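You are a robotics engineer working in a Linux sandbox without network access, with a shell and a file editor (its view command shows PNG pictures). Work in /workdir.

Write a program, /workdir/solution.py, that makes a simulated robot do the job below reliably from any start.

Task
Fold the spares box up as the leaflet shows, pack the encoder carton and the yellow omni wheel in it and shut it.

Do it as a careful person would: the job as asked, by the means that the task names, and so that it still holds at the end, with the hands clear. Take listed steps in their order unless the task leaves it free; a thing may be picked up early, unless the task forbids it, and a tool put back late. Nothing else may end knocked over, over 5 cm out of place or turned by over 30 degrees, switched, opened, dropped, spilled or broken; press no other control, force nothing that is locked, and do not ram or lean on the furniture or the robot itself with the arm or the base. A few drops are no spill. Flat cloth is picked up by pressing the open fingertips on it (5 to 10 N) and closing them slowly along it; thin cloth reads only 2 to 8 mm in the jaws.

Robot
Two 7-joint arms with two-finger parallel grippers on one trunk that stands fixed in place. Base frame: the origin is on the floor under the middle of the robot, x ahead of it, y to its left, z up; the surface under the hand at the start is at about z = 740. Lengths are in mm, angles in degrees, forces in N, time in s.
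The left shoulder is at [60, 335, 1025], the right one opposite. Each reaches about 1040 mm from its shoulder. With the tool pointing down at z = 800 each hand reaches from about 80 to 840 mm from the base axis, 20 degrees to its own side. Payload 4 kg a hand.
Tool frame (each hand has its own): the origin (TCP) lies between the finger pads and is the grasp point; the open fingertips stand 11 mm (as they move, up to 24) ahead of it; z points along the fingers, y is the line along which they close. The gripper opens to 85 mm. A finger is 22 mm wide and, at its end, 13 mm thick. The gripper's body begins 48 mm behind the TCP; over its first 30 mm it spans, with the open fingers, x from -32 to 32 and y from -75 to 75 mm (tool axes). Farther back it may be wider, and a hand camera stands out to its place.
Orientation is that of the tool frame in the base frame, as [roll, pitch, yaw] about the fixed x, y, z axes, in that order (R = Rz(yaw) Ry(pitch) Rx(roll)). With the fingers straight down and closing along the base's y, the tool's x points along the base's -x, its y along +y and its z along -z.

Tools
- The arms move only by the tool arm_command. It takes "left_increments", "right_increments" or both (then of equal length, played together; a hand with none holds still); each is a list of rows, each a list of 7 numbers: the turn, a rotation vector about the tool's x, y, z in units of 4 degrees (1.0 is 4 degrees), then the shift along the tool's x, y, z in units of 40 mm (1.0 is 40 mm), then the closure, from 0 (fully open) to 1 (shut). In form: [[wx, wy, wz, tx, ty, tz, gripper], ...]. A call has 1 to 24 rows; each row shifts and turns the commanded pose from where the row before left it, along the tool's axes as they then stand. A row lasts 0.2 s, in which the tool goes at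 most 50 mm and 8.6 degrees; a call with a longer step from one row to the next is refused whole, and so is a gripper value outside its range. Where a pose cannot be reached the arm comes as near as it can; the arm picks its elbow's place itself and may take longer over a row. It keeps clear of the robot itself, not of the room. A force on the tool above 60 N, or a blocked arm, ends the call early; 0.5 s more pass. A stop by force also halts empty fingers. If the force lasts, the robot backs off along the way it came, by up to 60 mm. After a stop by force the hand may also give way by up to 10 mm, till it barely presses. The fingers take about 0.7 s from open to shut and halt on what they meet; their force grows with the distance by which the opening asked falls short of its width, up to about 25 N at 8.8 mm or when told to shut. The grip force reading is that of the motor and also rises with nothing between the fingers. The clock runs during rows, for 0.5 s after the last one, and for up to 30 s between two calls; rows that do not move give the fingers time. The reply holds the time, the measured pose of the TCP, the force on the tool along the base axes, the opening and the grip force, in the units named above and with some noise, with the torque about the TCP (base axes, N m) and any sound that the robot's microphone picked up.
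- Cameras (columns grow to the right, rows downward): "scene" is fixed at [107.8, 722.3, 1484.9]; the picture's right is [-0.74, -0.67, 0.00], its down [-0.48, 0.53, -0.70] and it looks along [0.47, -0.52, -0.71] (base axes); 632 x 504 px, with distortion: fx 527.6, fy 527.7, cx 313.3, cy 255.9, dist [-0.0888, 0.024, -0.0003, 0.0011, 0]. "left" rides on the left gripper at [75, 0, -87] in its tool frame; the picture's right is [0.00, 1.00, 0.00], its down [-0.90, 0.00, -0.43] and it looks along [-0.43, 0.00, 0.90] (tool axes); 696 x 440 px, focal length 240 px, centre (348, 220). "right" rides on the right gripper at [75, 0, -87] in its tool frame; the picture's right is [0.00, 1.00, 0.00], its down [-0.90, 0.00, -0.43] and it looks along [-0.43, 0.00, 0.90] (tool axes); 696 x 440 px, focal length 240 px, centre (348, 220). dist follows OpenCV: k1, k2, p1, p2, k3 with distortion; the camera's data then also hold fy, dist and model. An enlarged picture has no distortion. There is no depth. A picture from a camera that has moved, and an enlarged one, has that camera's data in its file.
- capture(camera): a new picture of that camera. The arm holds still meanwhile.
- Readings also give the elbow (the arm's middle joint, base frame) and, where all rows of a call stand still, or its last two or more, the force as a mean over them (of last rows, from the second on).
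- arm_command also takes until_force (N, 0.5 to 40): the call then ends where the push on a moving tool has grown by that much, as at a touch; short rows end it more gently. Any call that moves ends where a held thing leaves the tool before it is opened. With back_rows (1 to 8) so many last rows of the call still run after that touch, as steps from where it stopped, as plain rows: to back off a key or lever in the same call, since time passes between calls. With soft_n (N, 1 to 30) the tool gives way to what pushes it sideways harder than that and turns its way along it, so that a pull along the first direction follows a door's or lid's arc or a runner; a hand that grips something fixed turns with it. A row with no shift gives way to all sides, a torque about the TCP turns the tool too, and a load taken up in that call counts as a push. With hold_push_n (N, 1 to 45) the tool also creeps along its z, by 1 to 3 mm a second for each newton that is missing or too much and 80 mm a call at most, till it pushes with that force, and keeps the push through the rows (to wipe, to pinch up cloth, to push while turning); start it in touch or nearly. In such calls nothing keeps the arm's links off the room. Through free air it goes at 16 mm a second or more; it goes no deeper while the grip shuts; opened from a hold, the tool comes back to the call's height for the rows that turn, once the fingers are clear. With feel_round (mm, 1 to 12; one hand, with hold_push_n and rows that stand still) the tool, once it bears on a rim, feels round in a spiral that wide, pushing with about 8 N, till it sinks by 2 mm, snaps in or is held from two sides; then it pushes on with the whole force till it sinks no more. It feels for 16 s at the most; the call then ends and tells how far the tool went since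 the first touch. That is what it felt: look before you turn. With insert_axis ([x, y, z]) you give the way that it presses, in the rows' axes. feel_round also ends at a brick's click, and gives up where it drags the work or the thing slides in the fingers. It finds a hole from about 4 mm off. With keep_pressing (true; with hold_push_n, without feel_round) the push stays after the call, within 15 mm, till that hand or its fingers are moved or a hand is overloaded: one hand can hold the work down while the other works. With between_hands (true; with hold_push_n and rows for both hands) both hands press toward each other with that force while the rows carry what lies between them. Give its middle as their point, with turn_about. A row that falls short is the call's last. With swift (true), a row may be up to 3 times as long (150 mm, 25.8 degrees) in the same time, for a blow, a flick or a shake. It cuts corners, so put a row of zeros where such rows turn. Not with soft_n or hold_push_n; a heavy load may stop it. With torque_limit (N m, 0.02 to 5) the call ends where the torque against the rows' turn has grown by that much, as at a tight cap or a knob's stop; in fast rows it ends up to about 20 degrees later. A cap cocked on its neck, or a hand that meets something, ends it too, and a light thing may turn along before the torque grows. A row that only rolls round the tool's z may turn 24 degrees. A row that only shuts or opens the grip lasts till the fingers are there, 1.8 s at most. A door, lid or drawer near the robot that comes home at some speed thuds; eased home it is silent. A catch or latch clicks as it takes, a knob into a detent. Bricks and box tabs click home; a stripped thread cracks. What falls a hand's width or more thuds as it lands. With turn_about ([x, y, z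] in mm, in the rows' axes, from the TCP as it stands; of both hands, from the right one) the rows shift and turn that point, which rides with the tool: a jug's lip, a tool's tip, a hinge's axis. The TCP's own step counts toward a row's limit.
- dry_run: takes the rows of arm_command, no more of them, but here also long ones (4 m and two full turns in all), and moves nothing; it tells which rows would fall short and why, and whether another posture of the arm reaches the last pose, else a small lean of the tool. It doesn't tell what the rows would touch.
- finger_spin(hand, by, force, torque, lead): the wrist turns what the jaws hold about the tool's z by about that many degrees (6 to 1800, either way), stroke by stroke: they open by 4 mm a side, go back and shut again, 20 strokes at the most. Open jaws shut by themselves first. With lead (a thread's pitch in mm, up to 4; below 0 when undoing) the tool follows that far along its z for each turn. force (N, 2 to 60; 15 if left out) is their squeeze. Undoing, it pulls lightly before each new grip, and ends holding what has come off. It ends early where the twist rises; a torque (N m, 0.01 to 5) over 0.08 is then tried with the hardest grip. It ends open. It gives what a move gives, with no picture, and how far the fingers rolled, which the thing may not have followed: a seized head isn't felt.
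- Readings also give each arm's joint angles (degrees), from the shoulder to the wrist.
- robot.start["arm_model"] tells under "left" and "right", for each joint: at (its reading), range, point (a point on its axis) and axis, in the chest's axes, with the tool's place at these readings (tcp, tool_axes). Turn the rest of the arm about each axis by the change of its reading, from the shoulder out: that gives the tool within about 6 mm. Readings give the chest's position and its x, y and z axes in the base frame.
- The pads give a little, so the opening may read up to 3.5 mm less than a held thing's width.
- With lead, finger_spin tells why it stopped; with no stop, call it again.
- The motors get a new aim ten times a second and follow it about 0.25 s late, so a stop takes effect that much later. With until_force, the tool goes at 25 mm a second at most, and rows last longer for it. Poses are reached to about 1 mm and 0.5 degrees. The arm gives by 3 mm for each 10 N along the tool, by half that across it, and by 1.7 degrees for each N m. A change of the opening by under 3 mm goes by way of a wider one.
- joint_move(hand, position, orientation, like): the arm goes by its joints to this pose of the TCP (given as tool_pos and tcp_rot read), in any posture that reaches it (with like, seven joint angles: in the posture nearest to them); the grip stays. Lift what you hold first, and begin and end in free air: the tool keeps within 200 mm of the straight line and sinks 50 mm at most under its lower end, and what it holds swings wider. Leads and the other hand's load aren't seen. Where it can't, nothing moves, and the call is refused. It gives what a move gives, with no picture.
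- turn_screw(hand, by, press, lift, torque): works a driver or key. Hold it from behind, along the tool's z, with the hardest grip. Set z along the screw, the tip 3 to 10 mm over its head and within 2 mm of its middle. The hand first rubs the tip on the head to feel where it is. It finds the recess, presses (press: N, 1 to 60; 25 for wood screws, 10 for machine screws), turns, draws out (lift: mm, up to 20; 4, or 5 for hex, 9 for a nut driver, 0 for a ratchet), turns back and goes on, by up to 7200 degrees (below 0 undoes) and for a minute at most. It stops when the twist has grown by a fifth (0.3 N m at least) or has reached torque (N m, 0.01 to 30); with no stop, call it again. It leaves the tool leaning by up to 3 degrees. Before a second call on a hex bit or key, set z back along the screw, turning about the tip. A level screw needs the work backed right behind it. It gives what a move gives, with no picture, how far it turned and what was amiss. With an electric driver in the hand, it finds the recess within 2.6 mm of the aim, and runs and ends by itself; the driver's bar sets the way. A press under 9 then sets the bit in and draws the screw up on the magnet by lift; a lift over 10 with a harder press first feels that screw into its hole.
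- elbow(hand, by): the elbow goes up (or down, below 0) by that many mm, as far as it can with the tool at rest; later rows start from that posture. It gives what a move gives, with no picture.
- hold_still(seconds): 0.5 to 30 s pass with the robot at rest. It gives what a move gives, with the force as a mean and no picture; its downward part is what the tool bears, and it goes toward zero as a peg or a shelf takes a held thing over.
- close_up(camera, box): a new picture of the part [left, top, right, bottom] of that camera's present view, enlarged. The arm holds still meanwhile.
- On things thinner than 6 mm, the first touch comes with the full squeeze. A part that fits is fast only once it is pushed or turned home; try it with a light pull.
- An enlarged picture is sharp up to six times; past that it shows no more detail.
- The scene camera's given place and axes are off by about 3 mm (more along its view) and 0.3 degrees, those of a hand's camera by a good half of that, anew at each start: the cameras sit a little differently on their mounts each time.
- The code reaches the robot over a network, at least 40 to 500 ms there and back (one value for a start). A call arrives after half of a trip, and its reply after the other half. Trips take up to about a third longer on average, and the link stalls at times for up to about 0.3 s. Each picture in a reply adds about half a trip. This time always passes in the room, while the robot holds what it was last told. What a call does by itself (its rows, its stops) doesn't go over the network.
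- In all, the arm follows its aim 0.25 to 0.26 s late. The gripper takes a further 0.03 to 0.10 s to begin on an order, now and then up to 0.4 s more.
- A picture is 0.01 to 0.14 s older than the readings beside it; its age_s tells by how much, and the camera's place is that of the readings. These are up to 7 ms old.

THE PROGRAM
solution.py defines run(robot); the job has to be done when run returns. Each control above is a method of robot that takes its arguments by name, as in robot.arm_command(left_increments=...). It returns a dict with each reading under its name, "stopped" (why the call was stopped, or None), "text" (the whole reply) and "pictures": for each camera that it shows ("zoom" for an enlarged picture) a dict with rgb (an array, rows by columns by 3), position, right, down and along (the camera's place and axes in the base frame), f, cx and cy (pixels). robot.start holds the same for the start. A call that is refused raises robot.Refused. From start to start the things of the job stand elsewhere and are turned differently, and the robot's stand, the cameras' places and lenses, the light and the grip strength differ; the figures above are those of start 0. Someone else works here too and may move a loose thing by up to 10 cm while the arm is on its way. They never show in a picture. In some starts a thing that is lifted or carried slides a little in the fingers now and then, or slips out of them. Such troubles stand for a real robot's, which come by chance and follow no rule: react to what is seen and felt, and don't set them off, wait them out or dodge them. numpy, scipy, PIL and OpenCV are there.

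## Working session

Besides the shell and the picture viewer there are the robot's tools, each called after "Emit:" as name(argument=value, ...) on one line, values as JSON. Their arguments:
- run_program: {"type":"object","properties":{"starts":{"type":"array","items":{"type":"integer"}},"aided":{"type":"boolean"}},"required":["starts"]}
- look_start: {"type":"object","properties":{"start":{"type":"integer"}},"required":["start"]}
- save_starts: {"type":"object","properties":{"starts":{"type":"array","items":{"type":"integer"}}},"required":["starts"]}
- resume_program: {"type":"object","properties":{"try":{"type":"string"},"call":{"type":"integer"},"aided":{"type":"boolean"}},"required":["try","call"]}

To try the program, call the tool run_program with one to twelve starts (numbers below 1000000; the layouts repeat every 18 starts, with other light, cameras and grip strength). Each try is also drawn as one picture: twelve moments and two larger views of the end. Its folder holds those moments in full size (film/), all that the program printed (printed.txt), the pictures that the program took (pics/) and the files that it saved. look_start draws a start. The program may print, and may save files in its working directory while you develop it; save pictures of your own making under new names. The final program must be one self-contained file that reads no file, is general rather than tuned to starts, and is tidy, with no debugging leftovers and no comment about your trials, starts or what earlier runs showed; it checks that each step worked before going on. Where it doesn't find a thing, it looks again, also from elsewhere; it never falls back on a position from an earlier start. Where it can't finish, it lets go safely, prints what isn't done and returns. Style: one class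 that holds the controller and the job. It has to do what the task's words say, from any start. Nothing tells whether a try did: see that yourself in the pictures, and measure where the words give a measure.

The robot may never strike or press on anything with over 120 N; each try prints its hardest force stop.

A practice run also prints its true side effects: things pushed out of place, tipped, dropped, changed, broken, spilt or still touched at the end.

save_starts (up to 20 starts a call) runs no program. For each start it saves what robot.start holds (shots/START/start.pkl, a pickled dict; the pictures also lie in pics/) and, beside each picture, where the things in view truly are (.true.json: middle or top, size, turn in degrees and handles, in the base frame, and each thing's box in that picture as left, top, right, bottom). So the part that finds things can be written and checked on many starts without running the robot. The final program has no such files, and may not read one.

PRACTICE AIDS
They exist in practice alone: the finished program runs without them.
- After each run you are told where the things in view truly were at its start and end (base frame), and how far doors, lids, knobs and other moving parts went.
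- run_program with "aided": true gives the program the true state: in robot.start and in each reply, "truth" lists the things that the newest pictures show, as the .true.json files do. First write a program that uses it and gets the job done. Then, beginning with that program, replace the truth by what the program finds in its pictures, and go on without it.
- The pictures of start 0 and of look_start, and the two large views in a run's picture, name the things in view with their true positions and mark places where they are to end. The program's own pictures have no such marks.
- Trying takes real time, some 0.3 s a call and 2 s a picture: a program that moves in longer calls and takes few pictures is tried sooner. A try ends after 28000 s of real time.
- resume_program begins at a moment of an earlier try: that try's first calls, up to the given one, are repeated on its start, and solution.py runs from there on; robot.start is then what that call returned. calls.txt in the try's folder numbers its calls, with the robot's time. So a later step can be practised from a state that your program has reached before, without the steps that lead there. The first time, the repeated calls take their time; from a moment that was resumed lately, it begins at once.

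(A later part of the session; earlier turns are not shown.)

```bash
cd /workdir; sed -n 1,420p dev/main.py
```

```text
"""Folds the spares box, packs the encoder carton and the omni wheel in it and shuts it.

Lengths are in mm, angles in degrees, forces in N. The box frame has its origin on the table under
the middle of the floor panel; v points to the lid, u across it and away from the robot, z up.
"""
import re
from contextlib import suppress
from itertools import product

import cv2
import numpy as np
from scipy import ndimage
from scipy.spatial.transform import Rotation

SIDE = {'left': 1, 'right': -1}
STAY = (None, None, None)
OPEN = 85.0
CARD = 3.0
CAMERA_OUT = 75.0
POSE = ['x', 'y', 'heading']
CELL = 5.0
MAP_X, MAP_Y = np.arange(50, 1050, CELL), np.arange(-850, 850, CELL)
CELLS = np.stack(np.meshgrid(MAP_X, MAP_Y, indexing='ij'), axis=-1)

# length, width, and the two heights between which a thing has its full outline
CARTON, WHEEL = 'encoder carton', 'omni wheel'
GOODS = {CARTON: (66, 40, 1, 18), WHEEL: (56, 56, 8, 14)}


def cs(angle):
    return np.array([np.cos(np.radians(angle)), np.sin(np.radians(angle))])


def wrap(angle, period=360):
    return (angle + period / 2) % period - period / 2


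def mirrored(half):
    return half + [(-u, v) for u, v in half[::-1]]


def blank_panels():
    """The flat blank as name: (parent, point on the hinge, azimuth from the hinge outward, outline)."""
    panels = {
        'floor': (None, (0, 0), 0, mirrored([(81.5, -56.5), (81.5, 56.5)])),
        'front': ('floor', (0, -56.5), -90, mirrored([(82.5, -103.5), (82.5, -56.5)])),
        'top': ('front', (0, -103.5), -90, mirrored([(79, -110.4), (82.5, -103.5)])),
        'inner': ('top', (0, -110.4), -90, mirrored([(76, -157.8), (79, -110.4)])),
        'back': ('floor', (0, 56.5), 90, mirrored([(81.5, 56.5), (81.5, 103.5)])),
        'lid': ('back', (0, 103.5), 90, mirrored([(77.5, 103.5), (77.5, 206.5)])),
        'flap': ('lid', (0, 206.5), 90, mirrored([(72, 206.5), (60, 245)])),
    }
    for su in (1, -1):
        side = [(81.5, -53.3), (128.5, -53.3), (128.5, 53.3), (81.5, 53.3)]
        wing = [(77, 110), (83, 111), (93, 117), (101, 125), (116, 152), (116, 184), (77, 198.5)]
        panels['side', su] = ('floor', (su * 81.5, 0), 90 - 90 * su, np.array(side) * (su, 1))
        panels['wing', su] = ('lid', (su * 77, 0), 90 - 90 * su, np.array(wing) * (su, 1))
        for sv, end in ((-1, 113.5), (1, 107)):
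            ear = [(84.5, 53.3), (126.5, 53.3), (126.5, end - 20), (116.5, end), (84.5, end)]
            panels['ear', su, sv] = (('side', su), (0, sv * 53.3), 90 * sv, np.array(ear) * (su, sv))
    return panels


def cut_edges(name):
    """The edges of a panel that are no hinge, as (corner, next corner, outward normal)."""
    outline = np.array(PANELS[name][3], float)
    hinges = [(at, cs(az)) for key, (parent, at, az, _) in PANELS.items() if parent and name in (key, parent)]
    edges = []
    for i, a in enumerate(outline):
        j = (i + 1) % len(outline)
        middle, along = (a + outline[j]) / 2, outline[j] - a
        normal = np.array([along[1], -along[0]]) / np.hypot(*along)
        if all(abs((middle - at) @ out) > 1 for at, out in hinges):
            edges.append((i, j, normal * np.sign(normal @ (middle - outline.mean(0)))))
    return edges


def rim(corners, count):
    """Points spread along a closed outline."""
    ring = np.array(corners + corners[:1], float)
    run = np.r_[0, np.cumsum(np.hypot(*np.diff(ring, axis=0).T))]
    return np.column_stack([np.interp(np.linspace(0, run[-1], count), run, axis) for axis in ring.T])


PANELS = blank_panels()
CUT_EDGES = {name: cut_edges(name) for name in PANELS}
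LOCKED = {'front': 89.4, 'top': 81, 'inner': 98, ('side', 1): 89.7, ('side', -1): 89.7,
          ('ear', 1, -1): 89.6, ('ear', -1, -1): 89.6}
MOUNT = {(hand, k): 2.0 if k < 3 else 0.2 for hand in SIDE for k in range(6)}
# the state of box and cameras, and about how much of each part moves the picture by a pixel
PER_PIXEL = {'x': 0.7, 'y': 0.7, 'heading': 0.3, **dict.fromkeys(PANELS, 1.6),
             **{(hand, k): 0.8 if k < 3 else 0.2 for hand, k in MOUNT}}
BLANK_RIM = rim(mirrored([(76, -159), (80, -114), (118, -114), (128, -90), (128, 88), (116, 108), (116, 184),
                          (76, 202), (60, 245)]), 80)
# what blank and fingers cover during the folding
WORK_RIM = rim(mirrored([(25, -190), (80, -162), (150, -108), (162, -35), (150, 40), (150, 190), (62, 248),
                         (20, 278)]), 80)
WORK_AREA = np.concatenate([WORK_RIM, 0.7 * WORK_RIM[::2], 0.35 * WORK_RIM[::4]])


def fingers_down(azimuth):
    """Tool axes with the fingers straight down and the camera at that azimuth."""
    x, z = np.array([*cs(azimuth), 0]), np.array([0, 0, -1.0])
    return np.column_stack([x, np.cross(z, x), z])


def leaning(lean, azimuth):
    """Tool axes with the hand's body leaning toward `lean` by as many degrees as that vector is long."""
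    return Rotation.from_rotvec([-lean[1], lean[0], 0], degrees=True).as_matrix() @ fingers_down(azimuth)


def lean_and_azimuth(axes, hand):
    """The inverse of leaning(); the azimuth is counted inside the range of that hand's wrist."""
    body = -axes[:, 2]
    lean = body[:2] / max(np.hypot(*body[:2]), 1e-9) * np.degrees(np.arccos(np.clip(body[2], -1, 1)))
    x = Rotation.from_rotvec([lean[1], -lean[0], 0], degrees=True).apply(axes[:, 0])
    middle = -37 * SIDE[hand]
    return np.array([*lean, middle + wrap(np.degrees(np.arctan2(x[1], x[0])) - middle)])


def tip_ahead(width):
    """How far the fingertips stand ahead of the TCP at an opening."""
    return np.sqrt(57.15 ** 2 - (width / 2 - 5.2) ** 2) - 32.2


def placed(points, poses):
    """Points of the flat blank on the table, for poses [..., (x, y, heading)]."""
    poses = np.asarray(poses, float)[..., None, :]
    c, s = cs(poses[..., 2])
    u, v = np.asarray(points, float).T
    return np.stack([poses[..., 0] + u * s + v * c, poses[..., 1] - u * c + v * s], axis=-1)


def moved(pose, other):
    """How far the blank's rim moves from one pose to another."""
    return np.abs(placed(BLANK_RIM, pose) - placed(BLANK_RIM, other)).max()


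def lookup(field, points):
    """The values of a table map at points [..., (x, y)]."""
    index = np.rint((np.asarray(points) - CELLS[0, 0]) / CELL).astype(int)
    return field[index[..., 0].clip(0, len(MAP_X) - 1), index[..., 1].clip(0, len(MAP_Y) - 1)]


def footprint(points):
    """The map cells inside the convex hull of some points."""
    mask = np.zeros(CELLS.shape[:2], np.uint8)
    index = np.rint((np.reshape(points, (-1, 2)) - CELLS[0, 0]) / CELL).astype(np.int32)
    return cv2.fillConvexPoly(mask, cv2.convexHull(index[:, ::-1].copy()), 1) > 0


def clearance(taken):
    """Each map cell's distance from the taken cells; below zero inside them."""
    return CELL * (ndimage.distance_transform_edt(~taken) - ndimage.distance_transform_edt(taken))


class Trouble(Exception):
    """A step did not go as planned."""


class BoxPacker:
    def __init__(self, robot):
        self.robot = robot
        self.readings = dict(robot.start)
        self.aim = {}
        for hand in SIDE:
            self.take_aim(hand, OPEN)
        self.table = 740.0
        self.table_colour = {}
        self.goods = {}
        self.carrying = False
        self.flip = 1
        self.front_hand = self.lid_hand = None
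        self.bent = []
        self.held = None
        self.attempt = 0
        self.clicks = 0
        self.clear_z = 110
        self.on_top = self.room = None
        self.state = dict.fromkeys(PER_PIXEL, 0.0)

    # ------------------------------------------------------------------ arms

    def call(self, tool, **arguments):
        reply = getattr(self.robot, tool)(**arguments)
        self.readings.update(reply)
        self.clicks += reply['text'].count('click')
        return reply

    def measured(self, hand):
        axes = Rotation.from_euler('xyz', self.readings[hand + '_tcp_rot'], degrees=True).as_matrix()
        return np.array(self.readings[hand + '_tool_pos'], float), axes

    def take_aim(self, hand, width=None):
        self.aim[hand] = (*self.measured(hand), self.aim[hand][2] if width is None else width)

    def correct_aim(self, hand):
        """In free air, part of what the hand misses its aim by is a lasting offset."""
        position, axes, width = self.aim[hand]
        missed = self.measured(hand)[0] - position
        if np.linalg.norm(self.readings[hand + '_wrist_force']) < 1.5 and np.linalg.norm(missed) < 4:
            self.aim[hand] = (position + 0.4 * missed, axes, width)

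    def spread(self, hand, way, step):
        """Fills a way of (position, axes, opening) with poses one row apart; None keeps what was."""
        position, axes, width = self.aim[hand]
        turn = lean_and_azimuth(axes, hand)
        path = []
        for goal, goal_axes, goal_width in way:
            goal = position if goal is None else goal
            goal_turn = turn if goal_axes is None else lean_and_azimuth(goal_axes, hand)
            width = width if goal_width is None else goal_width
            rows = max(1, np.linalg.norm(goal - position) / step, np.linalg.norm(goal_turn - turn) / 7.6)
            for t in np.linspace(0, 1, int(np.ceil(rows - 1e-6)) + 1)[1:]:
                between = turn + t * (goal_turn - turn)
                path.append((position + t * (goal - position), leaning(between[:2], between[2]), width))
            position, turn = goal, goal_turn
        return path

    def rows(self, hand, path):
        position, axes, _ = self.aim[hand]
        rows = []
        for goal, goal_axes, width in path:
            turn = Rotation.from_matrix(axes.T @ goal_axes).as_rotvec(degrees=True)
            rows.append([float(x) for x in (*turn / 4, *axes.T @ (goal - position) / 40,
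                                            np.clip(1 - width / OPEN, 0, 1))])
            position, axes = goal, goal_axes
        return rows

    def move_both(self, ways, step=40, restarts=4, **options):
        """Takes each hand along its way, at most `step` mm a row, and returns the last reply."""
        paths = {hand: self.spread(hand, way, step) for hand, way in ways.items()}
        count = max(map(len, paths.values()))
        paths = {hand: path + path[-1:] * (count - len(path)) for hand, path in paths.items()}
        for first in range(0, count, 24):
            parts = {hand: path[first:first + 24] for hand, path in paths.items()}
            rows = {hand + '_increments': self.rows(hand, part) for hand, part in parts.items()}
            reply = self.call('arm_command', **rows, **options)
            self.aim.update({hand: part[-1] for hand, part in parts.items()})
            why = reply['stopped'] or ('out of reach' if 'out of reach' in reply['text'] else None)
            if why is None:
                for hand in paths:
                    self.correct_aim(hand)
                continue
            self.after_stop(paths)
            # half-open fingers that leave the card can read as a lost grip, and a pinning hand can be jolted
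            lost = 'left the tool' in why
            elsewhere = any(f'({hand} hand)' in why for hand in SIDE if hand not in paths)
            if restarts and (elsewhere or lost and not self.carrying):
                row = re.search(r'in row (\d+)', reply['text'])
                done = first + (int(row.group(1)) if row else 1)
                return self.move_both({hand: path[done:] or path[-1:] for hand, path in paths.items()},
                                      step, restarts - 1, **options)
            if 'until_force' in options and reply['stopped'] and not lost:
                break
            raise Trouble(why)
        return reply

    def after_stop(self, moving):
        """A stop leaves both hands aiming where they are, so one that pins the box has to press anew."""
        aims = dict(self.aim)
        for hand in SIDE:
            self.take_aim(hand)
        if self.held and self.held[0] not in moving:
            self.move(self.held[0], [aims[self.held[0]], STAY], 8)

    def move(self, hand, way, step=40, **options):
        return self.move_both({hand: way}, step, **options)

    def upright(self, x, y, z, azimuth, width=OPEN):
        """The pose with the fingers straight down and their tips z over the table at (x, y)."""
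        return np.array([x, y, self.table + z + tip_ahead(width)]), fingers_down(azimuth), width

    def raised(self, hand, z):
        """The hand's pose, lifted so that its TCP is at least z over the table."""
        position, axes, width = self.aim[hand]
        return np.array([*position[:2], max(position[2], self.table + z)]), axes, width

    def rise(self, hand, z=None):
        z = z or self.clear_z
        if self.aim[hand][0][2] < self.table + z - 2:
            self.move(hand, [self.raised(hand, z)])
            self.take_aim(hand)

    def stand_aside(self, hand):
        self.rise(hand, 190)
        self.move(hand, [self.upright(420, SIDE[hand] * 470, 230, SIDE[hand] * 90)])

    def press(self, hand, pose_at, z, push):
        """Sets the fingers down on a face z over the table and presses with about that force."""
        self.move(hand, [pose_at(z + 87), pose_at(z + 7)])
        depth = push / 2.4
        for _ in range(4):
            self.move(hand, [pose_at(z - depth), STAY, STAY], 8)
            missing = push - self.readings[hand + '_mean force'][2]
            if missing < 0.15 * push:
                return
            depth += missing / 2.2
        raise Trouble('the fingers found nothing to press on')

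    # ------------------------------------------------------------- box frame

    def box_frame(self, state=None):
        state = state or self.state
        c, s = cs(state['heading'])
        axes = np.array([[self.flip * s, c, 0], [-self.flip * c, s, 0], [0, 0, 1]])
        return np.array([state['x'], state['y'], self.table]), axes

    def box_pose(self):
        return np.array([self.state[key] for key in POSE])

    def in_box(self, xy):
        origin, axes = self.box_frame()
        return axes[:2, :2].T @ (xy - origin[:2])

    def pose(self, tip, camera, lean=(0, 0), width=0, pad=None, x=0):
        """The hand's pose with a point of its fingertips at `tip`, all in the box frame.

        camera: the azimuth at which the hand camera stands out; lean: where the hand's body leans;
        pad: the azimuth of the finger whose inner edge is meant (else the middle between the fingers);
        x: the point's place across the finger, toward the camera.
        """
        origin, axes = self.box_frame()
        flat = axes[:2, :2]
        outward = flat @ cs(camera)
        tool = leaning(flat @ lean, np.degrees(np.arctan2(outward[1], outward[0])))
        y = 0 if pad is None else np.sign(tool[:2, 1] @ flat @ cs(pad)) * width / 2
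        return origin + axes @ tip - tool @ (x, y, tip_ahead(width)), tool, width

    def pad_tip(self, hand, pad):
        """Where the inner edge of the fingertip at azimuth `pad` is, in the box frame."""
        origin, axes = self.box_frame()
        position, tool = self.measured(hand)
        width = self.readings[hand + '_width']
        y = np.sign(tool[:2, 1] @ axes[:2, :2] @ cs(pad)) * width / 2
        return axes.T @ (position + tool @ (0, y, tip_ahead(width)) - origin)

    def force(self, hand):
        return self.box_frame()[1].T @ self.readings[hand + '_mean force']

    # ---------------------------------------------------------------- seeing

    def shoot(self, hand):
        """A picture of the hand's camera, with its colours as log ratios to the table's."""
        view = dict(self.call('capture', camera=hand)['pictures'][hand], hand=hand)
        level = np.log(cv2.GaussianBlur(view['rgb'].astype(np.float32), (0, 0), 0.7) + 2)
        colour = np.dstack([level[..., 0] - level[..., 2], level[..., 0] - level[..., 1], level[..., 0]])
        if hand not in self.table_colour:
            middle = (abs(CELLS[..., 0] - 460) < 150) & (abs(CELLS[..., 1]) < 550)
            seen = self.on_table(view, colour, np.nan)[middle]
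            seen = seen[seen[:, 2] > np.nanpercentile(seen[:, 2], 90) - 0.4]
            self.table_colour[hand] = np.median(seen[seen[:, 0] < np.percentile(seen[:, 0], 10) + 0.15], axis=0)
        view['colour'] = colour - self.table_colour[hand]
        warm, red, light = view['colour'].transpose(2, 0, 1)
        view['brown'] = np.clip((warm - 0.1) / 0.3, 0, 1)
        view[CARTON] = (red < -0.22) & (light > -2.2)
        view[WHEEL] = (warm > 0.78) & (red < 0.3 * warm) & (light > -1.0)
        foreign = (light < -1.25 + 0.5 * (view['brown'] < 0.5) * (light < -0.95)) | view[CARTON] | (warm > 0.85)
        view['usable'] = (~ndimage.binary_dilation(foreign, iterations=2)).astype(np.float32)
        return view

    def camera(self, view, state=None):
        """The camera's place and axes, corrected for how it sits on its mount."""
        error = np.array([(state or self.state)[view['hand'], k] for k in range(6)])
        axes = np.column_stack([view['right'], view['down'], view['along']])
        return view['position'] + axes @ error[:3], axes @ Rotation.from_rotvec(error[3:], degrees=True).as_matrix()

    def project(self, view, points):
        position, axes = self.camera(view)
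        local = (points - position) @ axes
        return local[..., :2] / np.maximum(local[..., 2:], 1) * view['f'] + (view['cx'] - 0.5, view['cy'] - 0.5)

    def back_project(self, view, pixels, z):
        position, axes = self.camera(view)
        rays = np.c_[(pixels + 0.5 - (view['cx'], view['cy'])) / view['f'], np.ones(len(pixels))] @ axes.T
        return position[:2] + rays[:, :2] * (self.table + z - position[2]) / np.minimum(rays[:, 2:], -1e-3)

    def on_table(self, view, image, outside=0):
        """An image of that view, laid onto the table map."""
        pixels = self.project(view, np.dstack([CELLS, np.full(CELLS.shape[:2], self.table)])).astype(np.float32)
        return cv2.remap(image.astype(np.float32), pixels, None, cv2.INTER_NEAREST, borderValue=[outside] * 3)

    def faces(self, state, eye, axes):
        """The box's faces that look toward a camera, as (corners, normal, is brown) in its axes."""
        origin, box = self.box_frame(state)
        frames = {None: (axes.T @ box, axes.T @ (origin + (0, 0, CARD / 2) - eye))}
        for name, (parent, hinge, azimuth, outline) in PANELS.items():
            out, hinge = np.array([*cs(azimuth), 0]), np.array([*hinge, 0])
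            fold = cv2.Rodrigues(np.array([out[1], -out[0], 0]) * np.radians(state[name]))[0]
            turn, shift = frames[parent]
            turn, shift = frames[name] = turn @ fold, shift + turn @ (hinge - fold @ hinge)
            middle, normal = outline @ turn[:, :2].T + shift, turn[:, 2]
            inside = normal @ middle[0] < 0
            near = normal * CARD / 2 * (1 if inside else -1)
            yield middle + near, normal, inside
            for i, j, outward in CUT_EDGES[name]:
                outward = turn[:, :2] @ outward
                if outward @ middle[i] < 0:
                    yield middle[[i, j, j, i]] + np.outer([1, 1, -1, -1], near), outward, True

    def render(self, view, state, window, scale):
        """Where the view would show the card's brown, in a window (left, top, right, bottom)."""
        size = np.rint(np.subtract(window[2:], window[:2]) * scale).astype(int)
        brown, nearness = np.zeros((2, size[1], size[0]), np.float32)
        f, centre = view['f'] * scale, (np.array([view['cx'], view['cy']]) - window[:2]) * scale - 0.5
        xs, ys = (((np.arange(n) - c) / f).astype(np.float32) for n, c in zip(size, centre))
        for corners, normal, is_brown in self.faces(state, *self.camera(view, state)):
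            depth = corners[:, 2]
            if depth.min() < 10:
                continue
            pixels = corners[:, :2] / depth[:, None] * f + centre
            low = np.clip(pixels.min(0), 0, size).astype(int)
            high = np.clip(pixels.max(0) + 2, 0, size).astype(int)
            if (high <= low).any():
                continue
            cut = np.s_[low[1]:high[1], low[0]:high[0]]
            mask = np.zeros(brown[cut].shape, np.uint8)
            cv2.fillConvexPoly(mask, np.rint((pixels - low) * 16).astype(np.int32), 1, cv2.LINE_8, 4)
            a, b, c = (normal / (normal @ corners[0] or 1e-6)).tolist()
            near = np.clip(a * xs[cut[1]] + (b * ys[cut[0], None] + c), 1 / depth.max(), 1 / depth.min())
```

```bash
cd /workdir; sed -n 420,860p dev/main.py
```

```text
            near = np.clip(a * xs[cut[1]] + (b * ys[cut[0], None] + c), 1 / depth.max(), 1 / depth.min())
            front = (mask > 0) & (near > nearness[cut])
            np.copyto(nearness[cut], near, 'unsafe', front)
            brown[cut][front] = is_brown
        return brown

    def comparer(self, view, coarse):
        """A function that gives the differences between a state's look and the view, `coarse` px apart."""
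        height, width = view['brown'].shape
        origin, axes = self.box_frame()
        reach = 150 + 12 * coarse
        corners = np.array(list(product((-reach, reach), (-reach - 20, reach + 110), (0, 60)))) @ axes.T + origin
        pixels = self.project(view, corners)
        low = np.clip(pixels.min(0), 0, (width - 40, height - 40)).astype(int)
        high = np.clip(pixels.max(0), low + 40, (width, height)).astype(int)
        size = tuple(np.rint((high - low) / coarse).astype(int))

        def shrunk(image):
            return cv2.resize(image, size, interpolation=cv2.INTER_AREA)

        cut = np.s_[low[1]:high[1], low[0]:high[0]]
        seen, usable = shrunk(view['brown'][cut]), shrunk(view['usable'][cut]) ** 2

        def differences(state):
            drawn = shrunk(self.render(view, state, (*low, *high), min(2, 3 / coarse)))
            return cv2.GaussianBlur((drawn - seen) * usable, (0, 0), 0.8).ravel()

        return differences

    def fit(self, views, doubts, levels=(6, 3, 3, 1.5, 1.5)):
        """Fits the parts of the state named in `doubts` (name: how far off it may be) to the views."""
        names, doubt = list(doubts), np.array(list(doubts.values()), float)
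        before = np.array([self.state[name] for name in names])
        unit = np.array([PER_PIXEL[name] for name in names])
        for coarse in levels:
            now = np.array([self.state[name] for name in names])
            normal, pull = np.diag(1 / doubt ** 2), (before - now) / doubt ** 2
            for view in views:
                differences = self.comparer(view, coarse)
                slopes = np.array([(differences({**self.state, name: value + step})
                                    - differences({**self.state, name: value - step})) / (2 * step)
                                   for name, value, step in zip(names, now, unit * coarse * 0.6)])
                normal += slopes @ slopes.T * coarse ** 2
                pull -= slopes @ differences(self.state) * coarse ** 2
            change = np.linalg.solve(normal, pull)
            self.state.update(zip(names, now + np.clip(change, -4 * unit * coarse, 4 * unit * coarse)))

    def choose(self, views, options, coarse=4):
        """Takes over the option (some values of the state) that looks most like the views."""
        comparers = [self.comparer(view, coarse) for view in views]
        self.state.update(min(options, key=lambda option: sum(
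            np.abs(differences({**self.state, **option})).sum() for differences in comparers)))

    def mismatch(self, view):
        """How much brown is missing or too much at and around the box, as a share of what is expected."""
        drawn = self.render(view, self.state, (0, 0, *view['brown'].shape[::-1]), 1)
        near = cv2.dilate(drawn, np.ones((61, 61))) * view['usable']
        return ((abs(drawn - view['brown']) * near).sum() + 100) / ((drawn * near).sum() + 1)

    def find_blank(self, views):
        """Finds the flat blank anywhere in the views."""
        brown = np.max([self.on_table(view, view['brown'] * view['usable']) for view in views], axis=0) > 0.5
        labels, count = ndimage.label(ndimage.binary_opening(brown, iterations=3))
        sizes = np.bincount(labels.ravel())[1:]
        if count == 0 or sizes.max() * CELL ** 2 < 30000:
            return False
        middle = CELLS[labels == 1 + sizes.argmax()].mean(0)
        self.state.update(x=middle[0], y=middle[1])
        self.choose(views, [dict(zip(POSE, (*middle - 35 * cs(heading), heading)))
                            for heading in range(0, 360, 10)], 16)
        self.fit(views, dict(x=100, y=100, heading=30), (16, 12, 8, 6, 3, 3))
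        return min(self.mismatch(view) for view in views) < 0.15

    def find_good(self, view, name, z=0):
        """(x, y, azimuth of its length, width) of a thing that the view shows z over the table, or None."""
        length, width, low, high = GOODS[name]
        mask = view[name]
        gap = int(np.clip(2000 / (view['position'][2] - self.table - z), 2, 14))
        labels, count = ndimage.label(cv2.dilate(mask.astype(np.uint8), np.ones((gap, gap), np.uint8)))
        found, most = None, 12
        for label in range(1, count + 1):
            pixels = np.argwhere(mask & (labels == label))[:, ::-1].astype(np.int32)
            if len(pixels) <= most:
                continue
            hull = cv2.convexHull(pixels)[:, 0]
            outlines = [self.back_project(view, hull, z + height).astype(np.float32) for height in (low, high)]
            area, common = cv2.intersectConvexConvex(*outlines)
            if 0.3 < area / (length * width) < 1.7:
                (x, y), sides, angle = cv2.minAreaRect(common)
                if max(sides) < 1.4 * length and lookup(self.on_top, (x, y)) > -30:
                    found, most = np.array([x, y, angle + 90 * (sides[0] < sides[1]), min(sides)]), len(pixels)
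        return found

    def locate(self, views, name):
        """Notes a good's place from the view that shows it most squarely; tells whether any shows it."""
        finds = [(self.find_good(view, name), view['position'][:2]) for view in views]
        finds = [(np.linalg.norm(found[:2] - eye), tuple(found)) for found, eye in finds if found is not None]
        if finds:
            self.goods[name] = np.array(min(finds)[1])
        return bool(finds)

    def bare_table(self, view):
        """The map cells that the view shows as bare table."""
        colour = cv2.GaussianBlur(view['colour'], (0, 0), 1.0)
        slope = np.hypot(*np.gradient(colour[..., 2]))
        plain = (slope < 0.016) & (np.abs(colour[..., :2]).max(2) < 0.06) & (colour[..., 2] > -0.9)
        labels = self.on_table(view, ndimage.label(ndimage.binary_opening(plain, iterations=2))[0]).astype(int)
        middle = (abs(CELLS[..., 0] - 450) < 110) & (abs(CELLS[..., 1]) < 450)
        round_blank = (clearance(footprint(placed(BLANK_RIM, self.box_pose()))) < 70) & (CELLS[..., 0] > 340)
        votes = np.bincount(labels[middle | round_blank])
        return (labels > 0) & np.isin(labels, np.flatnonzero(votes > 150))

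    def map_table(self, views):
        """Maps the table top and what stands on it, apart from the blank and the two goods."""
        bare = np.any([self.bare_table(view) for view in views], axis=0)
        top = footprint(CELLS[bare])
        self.on_top = clearance(~top)
        for name in GOODS:
            if self.locate(views, name):
                bare |= np.linalg.norm(CELLS - self.goods[name][:2], axis=-1) < 48
        bare |= clearance(footprint(placed(BLANK_RIM, self.box_pose()))) < 10
        overhang = (self.on_top < 12) & (CELLS[..., 0] < 400)
        self.room = clearance(ndimage.binary_opening(~bare & ~overhang, iterations=2))

    def survey(self):
        """Looks over the whole table with both hand cameras and returns the pictures."""
        self.move_both({hand: [self.raised(hand, 345)] for hand in SIDE})
        views = []
        for y in (400, 150):
            self.move_both({hand: [self.upright(450, k * y, 330, k * 90)] for hand, k in SIDE.items()})
            views += [self.shoot(hand) for hand in SIDE]
        return views

    def look(self, hand, u, v, panels=(), z=40, poses=()):
        """Takes the hand's camera over (u, v) and measures the box; `panels` may stand at any angle."""
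        origin, axes = self.box_frame()
        azimuth = lean_and_azimuth(self.aim[hand][1], hand)[2]
        x, y = (origin + axes @ (u, v, 0))[:2] - CAMERA_OUT * cs(azimuth)
        self.move(hand, [self.raised(hand, self.clear_z), self.upright(x, y, self.clear_z + z, azimuth)])
        if np.linalg.norm(self.measured(hand)[0] - self.aim[hand][0]) > 2:
            self.take_aim(hand)
        view = self.shoot(hand)
        self.measure(view, panels, poses)
        return view

    def measure(self, view, panels=(), poses=()):
        """Fits the box to a view, from its last place or else from anywhere near it."""
        self.bent += [name for name in (*panels, *(poses[0] if poses else ())) if name not in self.bent]
        before, fits = dict(self.state), []
        for lost in (False, True):
            if lost:
                x, y, heading = self.box_pose()
                shifts = range(-120, 121, 20)
                self.choose([view], [dict(x=x + dx, y=y + dy, heading=heading + turn)
                                     for dx, dy, turn in product(shifts, shifts, (-20, 0, 20))], 16)
                self.fit([view], dict(x=40, y=40, heading=20), (16, 12, 8))
            self.fit([view], dict(x=10, y=10, heading=4), (8, 5))
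            self.choose([view], [{}, *poses])
            for name in 2 * list(panels):
                angles = range(-50 if name[0] == 'ear' else 0, 121, 10)
                self.choose([view], [{}] + [{name: angle} for angle in angles])
            self.fit([view], dict(x=10, y=10, heading=4) | dict.fromkeys(self.bent, 6), (4, 3, 1.5, 1.5))
            fits.append((self.mismatch(view), dict(self.state)))
            if fits[-1][0] < 0.12:
                break
        mismatch, state = min(fits, key=lambda fit: fit[0])
        self.state = state if mismatch < 0.25 else before
        if mismatch >= 0.25:
            raise Trouble('the box is not to be seen')

    def calibrate(self):
        """Learns how the cameras sit on the hands, from the flat blank seen from several sides."""
        views = []
        for turned in (0, 1):
            self.move_both({hand: [self.raised(hand, 190), self.pose(
                (CAMERA_OUT * (turned - 1), 40 + self.outward(hand) * 125, 180),
                turned * 90 * self.outward(hand), width=OPEN)] for hand in SIDE})
            views += [self.shoot(hand) for hand in SIDE]
        self.fit(views, dict(x=20, y=20, heading=5), (8, 4))
        self.fit(views, dict(x=20, y=20, heading=5) | MOUNT, (3, 1.5, 1.5))

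    # ------------------------------------------------ making room for the work

    @staticmethod
    def reach(hand, points):
        """How far inside its reach the hand is, upright over points [..., (x, y)] of the table."""
        distance = np.linalg.norm(points - np.array([60, 335 * SIDE[hand]]), axis=-1)
        return np.minimum(distance - 240, 728 - distance)

    def goods_gaps(self, points):
        """For each good, the gap between it and the nearest of the points [..., n, (x, y)]."""
        return np.array([np.linalg.norm(points - good[:2], axis=-1).min(-1) - 38 for good in self.goods.values()])

    def spot_cost(self, poses):
        """How ill places of the blank suit the folding, which needs a hand at each of its ends."""
        area = placed(WORK_AREA, poses)
        tight = np.maximum(12 - lookup(self.room, area).min(-1), 0) + np.maximum(-lookup(self.on_top, area).min(-1), 0)
        return (((poses[..., 0] - 470) / 25) ** 2 + (poses[..., 1] / 45) ** 2
                + (wrap(poses[..., 2] - 90, 180) / 5) ** 2 + tight + 3 * (self.goods_gaps(area) < 10).sum(0))

    def route(self, goal):
        """The best way for the blank to a goal, by one pose between, as (cost, poses)."""
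        start = self.box_pose()
        goal = np.array([*goal[:2], start[2] + wrap(goal[2] - start[2])])
        shifts = range(-150, 151, 30)
        vias = np.array([(*(start + goal)[:2] / 2 + (dx, dy), start[2] + share * (goal[2] - start[2]))
                         for dx, dy, share in product(shifts, shifts, (0, 0.25, 0.5, 0.75, 1))])[:, None]
        t = np.linspace(0, 1, 13)[:, None]
        ways = np.concatenate([start + t * (vias - start), vias + t[1:] * (goal - vias)], axis=1)
        rims = placed(BLANK_RIM, ways)
        sweep = np.linalg.norm(np.diff(rims, axis=1), axis=-1).max(-1)
        tight = (np.maximum(30 - lookup(self.room, rims).min(-1), 0)
                 + np.maximum(90 - lookup(self.on_top, ways[..., :2]), 0))
        cost = (sweep * (1 + (tight[:, 1:] / 12) ** 2)).sum(1) / 120 + 3 * (self.goods_gaps(rims).min(-1) < 15).sum(0)
        return cost.min(), ways[cost.argmin()]

    def plan(self):
        """The way of the blank to a good place for folding; only its present pose if it lies well."""
        options = []
        for heading in (90, -90):
            goals = np.array(list(product(range(410, 541, 10), range(-160, 161, 10),
                                          range(heading - 10, heading + 11, 5))), float)
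            costs = self.spot_cost(goals)
            cost, way = self.route(goals[costs.argmin()])
            options.append((cost + costs.min(), way))
        options.append((self.spot_cost(self.box_pose()) - 1, self.box_pose()[None]))
        return min(options, key=lambda option: option[0])[1]

    def clear_way(self, way):
        """Sets a good aside if the blank or the fingers would meet it; tells whether it moved one."""
        swept = np.any([footprint(points) for points in (*placed(BLANK_RIM, way), placed(WORK_RIM, way[-1]))], axis=0)
        gap = clearance(swept)
        for name, good in self.goods.items():
            if lookup(gap, good[:2]) > 42:
                continue
            hand = 'left' if good[1] > way[-1, 1] else 'right'
            others = [np.linalg.norm(CELLS - other[:2], axis=-1) - 40 for other in self.goods.values()
                      if other is not good]
            space = np.min([gap - 10, self.room, self.on_top - 15, self.reach(hand, CELLS) + 30, *others], axis=0)
            cost = np.linalg.norm(CELLS - good[:2], axis=-1) + 20 * np.maximum(75 - space, 0)
            self.set_aside(name, hand, CELLS[np.unravel_index(cost.argmin(), cost.shape)])
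            return True
        return False

    def drag(self, way):
        """Slides the blank along the first stretch of a way, with open fingers on one of its sides."""
        way = way[:max(2, np.argmin([*(abs(way[:, 2] - way[0, 2]) <= 32), False]))]
        options = []
        for hand, su, camera in product(SIDE, (1, -1), (90, -90)):
            spots = placed([(105 * su, 0)], way)[:, 0]
            azimuths = way[:, 2] + camera * su + 0.15 * (way[:, 2] - way[0, 2])
            azimuths += wrap(azimuths[0] + 20 * SIDE[hand]) - 20 * SIDE[hand] - azimuths[0]
            merit = min(self.reach(hand, spots).min(), 3 * (lookup(self.on_top, spots).min() - 45),
                        5 * (145 - abs(azimuths + 20 * SIDE[hand]).max()), 150)
            options.append((merit - 100 * (camera < 0) + 0.1 * SIDE[hand] * spots[:, 1].mean(), hand, spots, azimuths))
        _, hand, spots, azimuths = max(options, key=lambda option: option[0])
        self.stand_aside(self.other(hand))
        before = self.box_pose()
        self.move(hand, [self.raised(hand, 150), self.upright(*spots[0], 140, azimuths[0])])
        self.find_flat(hand)
        if moved(before, self.box_pose()) > 15:
            return
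        self.press(hand, lambda z: self.upright(*spots[0], z, azimuths[0]), CARD, 12)
        z = self.aim[hand][0][2] - self.table - tip_ahead(OPEN)
        self.move(hand, [self.upright(*spot, z, azimuth) for spot, azimuth in zip(spots, azimuths)] + [STAY], 20)
        self.state.update(zip(POSE, way[-1]))
        self.rise(hand, 190)
        self.find_flat(hand)

    def find_flat(self, hand):
        """Measures the flat blank from where the hand is, else from above the whole table."""
        view = self.shoot(hand)
        self.fit([view], dict(x=30, y=30, heading=10), (12, 8, 5, 3))
        if self.mismatch(view) > 0.15 and not self.find_blank(self.survey()):
            raise Trouble('the flat blank is not to be seen')

    def lay_out(self):
        """Finds everything and brings the blank to where both hands can work on it."""
        self.move_both({hand: [self.raised(hand, 345)] for hand in SIDE})
        for hand in sorted(SIDE, key=lambda hand: -abs(self.aim[hand][0][1])):
            position, axes, _ = self.upright(450, 400 * SIDE[hand], 330, 90 * SIDE[hand])
            self.call('joint_move', hand=hand, position=position.tolist(), like=[-9, 12, 0, 87, 0, 81, -81],
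                      orientation=Rotation.from_matrix(axes).as_euler('xyz', degrees=True).tolist())
            self.take_aim(hand)
        views = self.survey()
        if not self.find_blank(views):
            raise Trouble('the flat blank is not to be seen')
        self.map_table(views)
        for _ in range(14):
            way = self.plan()
            if self.clear_way(way):
                continue
            if moved(way[0], way[-1]) < 8:
                break
            self.drag(way)
        if abs(wrap(self.state['heading'] - 90, 180)) > 20:
            raise Trouble('the blank does not follow the fingers')
        self.flip = 1 if cs(self.state['heading'])[1] > 0 else -1
        self.front_hand, self.lid_hand = ('right', 'left')[::self.flip]
        self.calibrate()

    # --------------------------------------------------------------- folding

    @staticmethod
    def other(hand):
        return 'left' if hand == 'right' else 'right'

    def outward(self, hand):
        """The sign of v on that hand's side."""
        return 1 if hand == self.lid_hand else -1

    def let_go(self, z=None):
        if self.held:
            self.rise(self.held[0], z)
        self.held = None

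    def hold(self, hand, u, v, push=30, lean=28, narrow=False):
        """Pins the box to the table at (u, v), the hand leaning away from the other one."""
        if self.held == (hand, u, v):
            return
        self.let_go()
        k, other = self.outward(hand), self.other(hand)
        if k * (v - self.in_box(self.aim[other][0][:2])[1]) < 70:
            self.move(other, [self.raised(other, self.clear_z),
                              self.pose((0, v - k * 120, self.clear_z + 20), -k * 90, width=OPEN)])
        self.held = (hand, u, v)
        fingers = dict(camera=0) if narrow else dict(camera=k * 90, width=44, x=11)
        self.press(hand, lambda z: self.pose((u, v, z + 4 * narrow), lean=(0, k * lean), **fingers), CARD, push)

    def hold_tray(self):
        """Pins the floor with shut fingers that reach in between the back ears."""
        self.hold(self.lid_hand, 0, 34, push=35, lean=42, narrow=True)

    def repeat(self, step, *arguments, tries=3):
        """Does a step till it tells that it worked; after trouble the hands draw back first."""
        why = 'it does not stay as it should'
        for attempt in range(tries):
            self.attempt = attempt
            try:
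                if step(*arguments):
                    return
            except Trouble as trouble:
                why = trouble
                self.draw_back()
                self.stand_aside(self.lid_hand)
                self.look(self.front_hand, 0, -60, z=60)
        raise Trouble(why)

    def draw_back(self):
        self.held = None
        for hand in SIDE:
            self.take_aim(hand)
            if self.aim[hand][0][2] < self.table + self.clear_z:
                with suppress(Trouble):
                    self.move(hand, [self.raised(hand, self.aim[hand][0][2] - self.table + 20)], 8)
                    self.rise(hand)

    def beside(self, hinge, azimuth, camera):
        """Gives poses with the outer finger's pad so far from a hinge toward `azimuth`, and so high."""
        def at(out, z, width=45, lean=12):
            return self.pose((*hinge + out * cs(azimuth), z), camera, lean * cs(azimuth), width, azimuth)
        return at

    def break_crease(self, hand, name, hinge, length, camera, lift, back, rest=12):
        """Lifts a flat panel by its edge once, so that it rests high enough for a finger to get under it."""
        azimuth = PANELS[name][2]
        at = self.beside(np.array(hinge), azimuth, camera)
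        bite = [(length + out, -3.5) for out in (9, 7, 2, -3, -8, -13, -15, -15)]
        self.move(hand, [at(length + 9, z, OPEN, 4.5) for z in (90, 6)])
        self.move(hand, [at(*point, OPEN, 4.5) for point in bite + lift] + [STAY] * 2)
        if self.force(hand)[:2] @ cs(azimuth) < 2:
            return False
        self.move(hand, [at(*point, OPEN, 4.5) for point in (*back, (length + 3, 15), (length + 10, 12))] + [STAY])
        self.state[name] = rest
        self.measure(self.shoot(hand))
        self.move(hand, [at(length + 8, 3)])
        return True

    def fold_panel(self, hand, name, hinge, length, camera, top, dwell):
        """Folds a panel about a hinge that lies on the table, as far as `top`, and lets it spring back."""
        azimuth = PANELS[name][2]
        at = self.beside(np.array(hinge), azimuth, camera)

        def on_arc(angle, width=30):
            out, z = (length - 9) * cs(angle) + (1.5 * cs(angle)[1] - 2.5 * (angle > 90), CARD / 2)
            return at(out, z, width)

        lift = [cs(angle) * (length - 15, length - 7.5) for angle in (2, 6, 11, 17, 24, 32, 40)]
        back = [length * cs(34) - (10, 0), length * cs(25) - (2, 0)]
        if self.state[name] > 7:
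            self.move(hand, [at(length + 8, 90), at(length + 8, 3)])
        elif not self.break_crease(hand, name, hinge, length, camera, lift, back):
            return
        self.move(hand, [at(length, 2), at(length - 6, 2)] + [on_arc(angle, 45) for angle in (6, 14, 24, 36)])
        self.move(hand, [on_arc(angle) for angle in np.linspace(50, top, (top - 36) // 14)] + [STAY] * dwell, 12)
        self.move(hand, [on_arc(angle) for angle in np.arange(top - 16, top / 2 - 25, -17)]
                  + [at(25 if top > 150 else 45, 70, 30)], 15)
        self.state[name] = 0.55 * top

    def fold_side(self, su):
        name = ('side', su)
        self.hold(self.lid_hand, -15 * su, 26)
        self.fold_panel(self.front_hand, name, (81.5 * su, -35), 47, -90, 156 + 6 * (self.state[name] > 45), 30)
        ears = [('ear', su, -1), ('ear', su, 1)]
        self.state.update(dict.fromkeys(ears, -20))
        self.look(self.front_hand, 0, -125, [name, *ears])
        return self.state[name] > 72

    @staticmethod
    def overhang(lean, against, height):
        """How far shut fingers that lean so reach beyond their tip against a direction, up to a height."""
        up = np.linspace(0, 46, 24)
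        across, thick = np.where(up < 38, 11, 19.5), np.interp(up, (0, 7, 46), (6.5, 13, 37))
        hull = np.concatenate([np.column_stack([i * across, k * thick, -up]) for i, k in product((1, -1), (1, -1))])
        hull = hull @ leaning(lean, 0).T
        return -(hull[hull[:, 2] < height, :2] @ against).min()

    def fold_ear(self, su, sv):
        name = ('ear', su, sv)
        hand = self.lid_hand if sv > 0 else self.front_hand
        self.hold(self.other(hand), 0, -100 if sv > 0 else 48, push=15)

        def on_arc(angle, off=0, z=None):
            along, outside = cs(angle)[::-1] * (-su, sv), cs(angle) * (su, sv)
            lean = (su * np.interp(angle, (0, 50, 120), (4, 8, -8)), sv * np.interp(angle, (0, 60), (12, 25)))
            low = np.interp(angle, (0, 40, 90, 150), (9, 11, 14, 11))
            gap = CARD / 2 + self.overhang(lean, outside, 46 - low) + off
            return self.pose((*(82 * su, 53.3 * sv) + 40 * along + gap * outside, z or low), 0, lean)

        top = 158 + 3 * self.attempt
        self.move(hand, [on_arc(0, 42, 85), on_arc(0, 42)])
        self.move(hand, [on_arc(angle) for angle in (*range(0, 91, 15), *np.linspace(105, top, 4))] + [STAY] * 8, 20)
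        # the fingers rise on the way back, or their knuckles would catch the ear's edge and drag it along
        back = ((130, 14), (110, 19), (95, 25), (82, 31), (72, 38), (70, 85))
        self.move(hand, [on_arc(angle, z=z) for angle, z in back], 25)
        self.state[name] = 80
        self.look(hand, 20 + 55 * su, 135 * sv, [name])
        return self.state[name] > (75 if sv < 0 else 55)

    def square_sides(self):
        """Pushes both sides upright, so that the front ears lie low enough for the front wall."""
```

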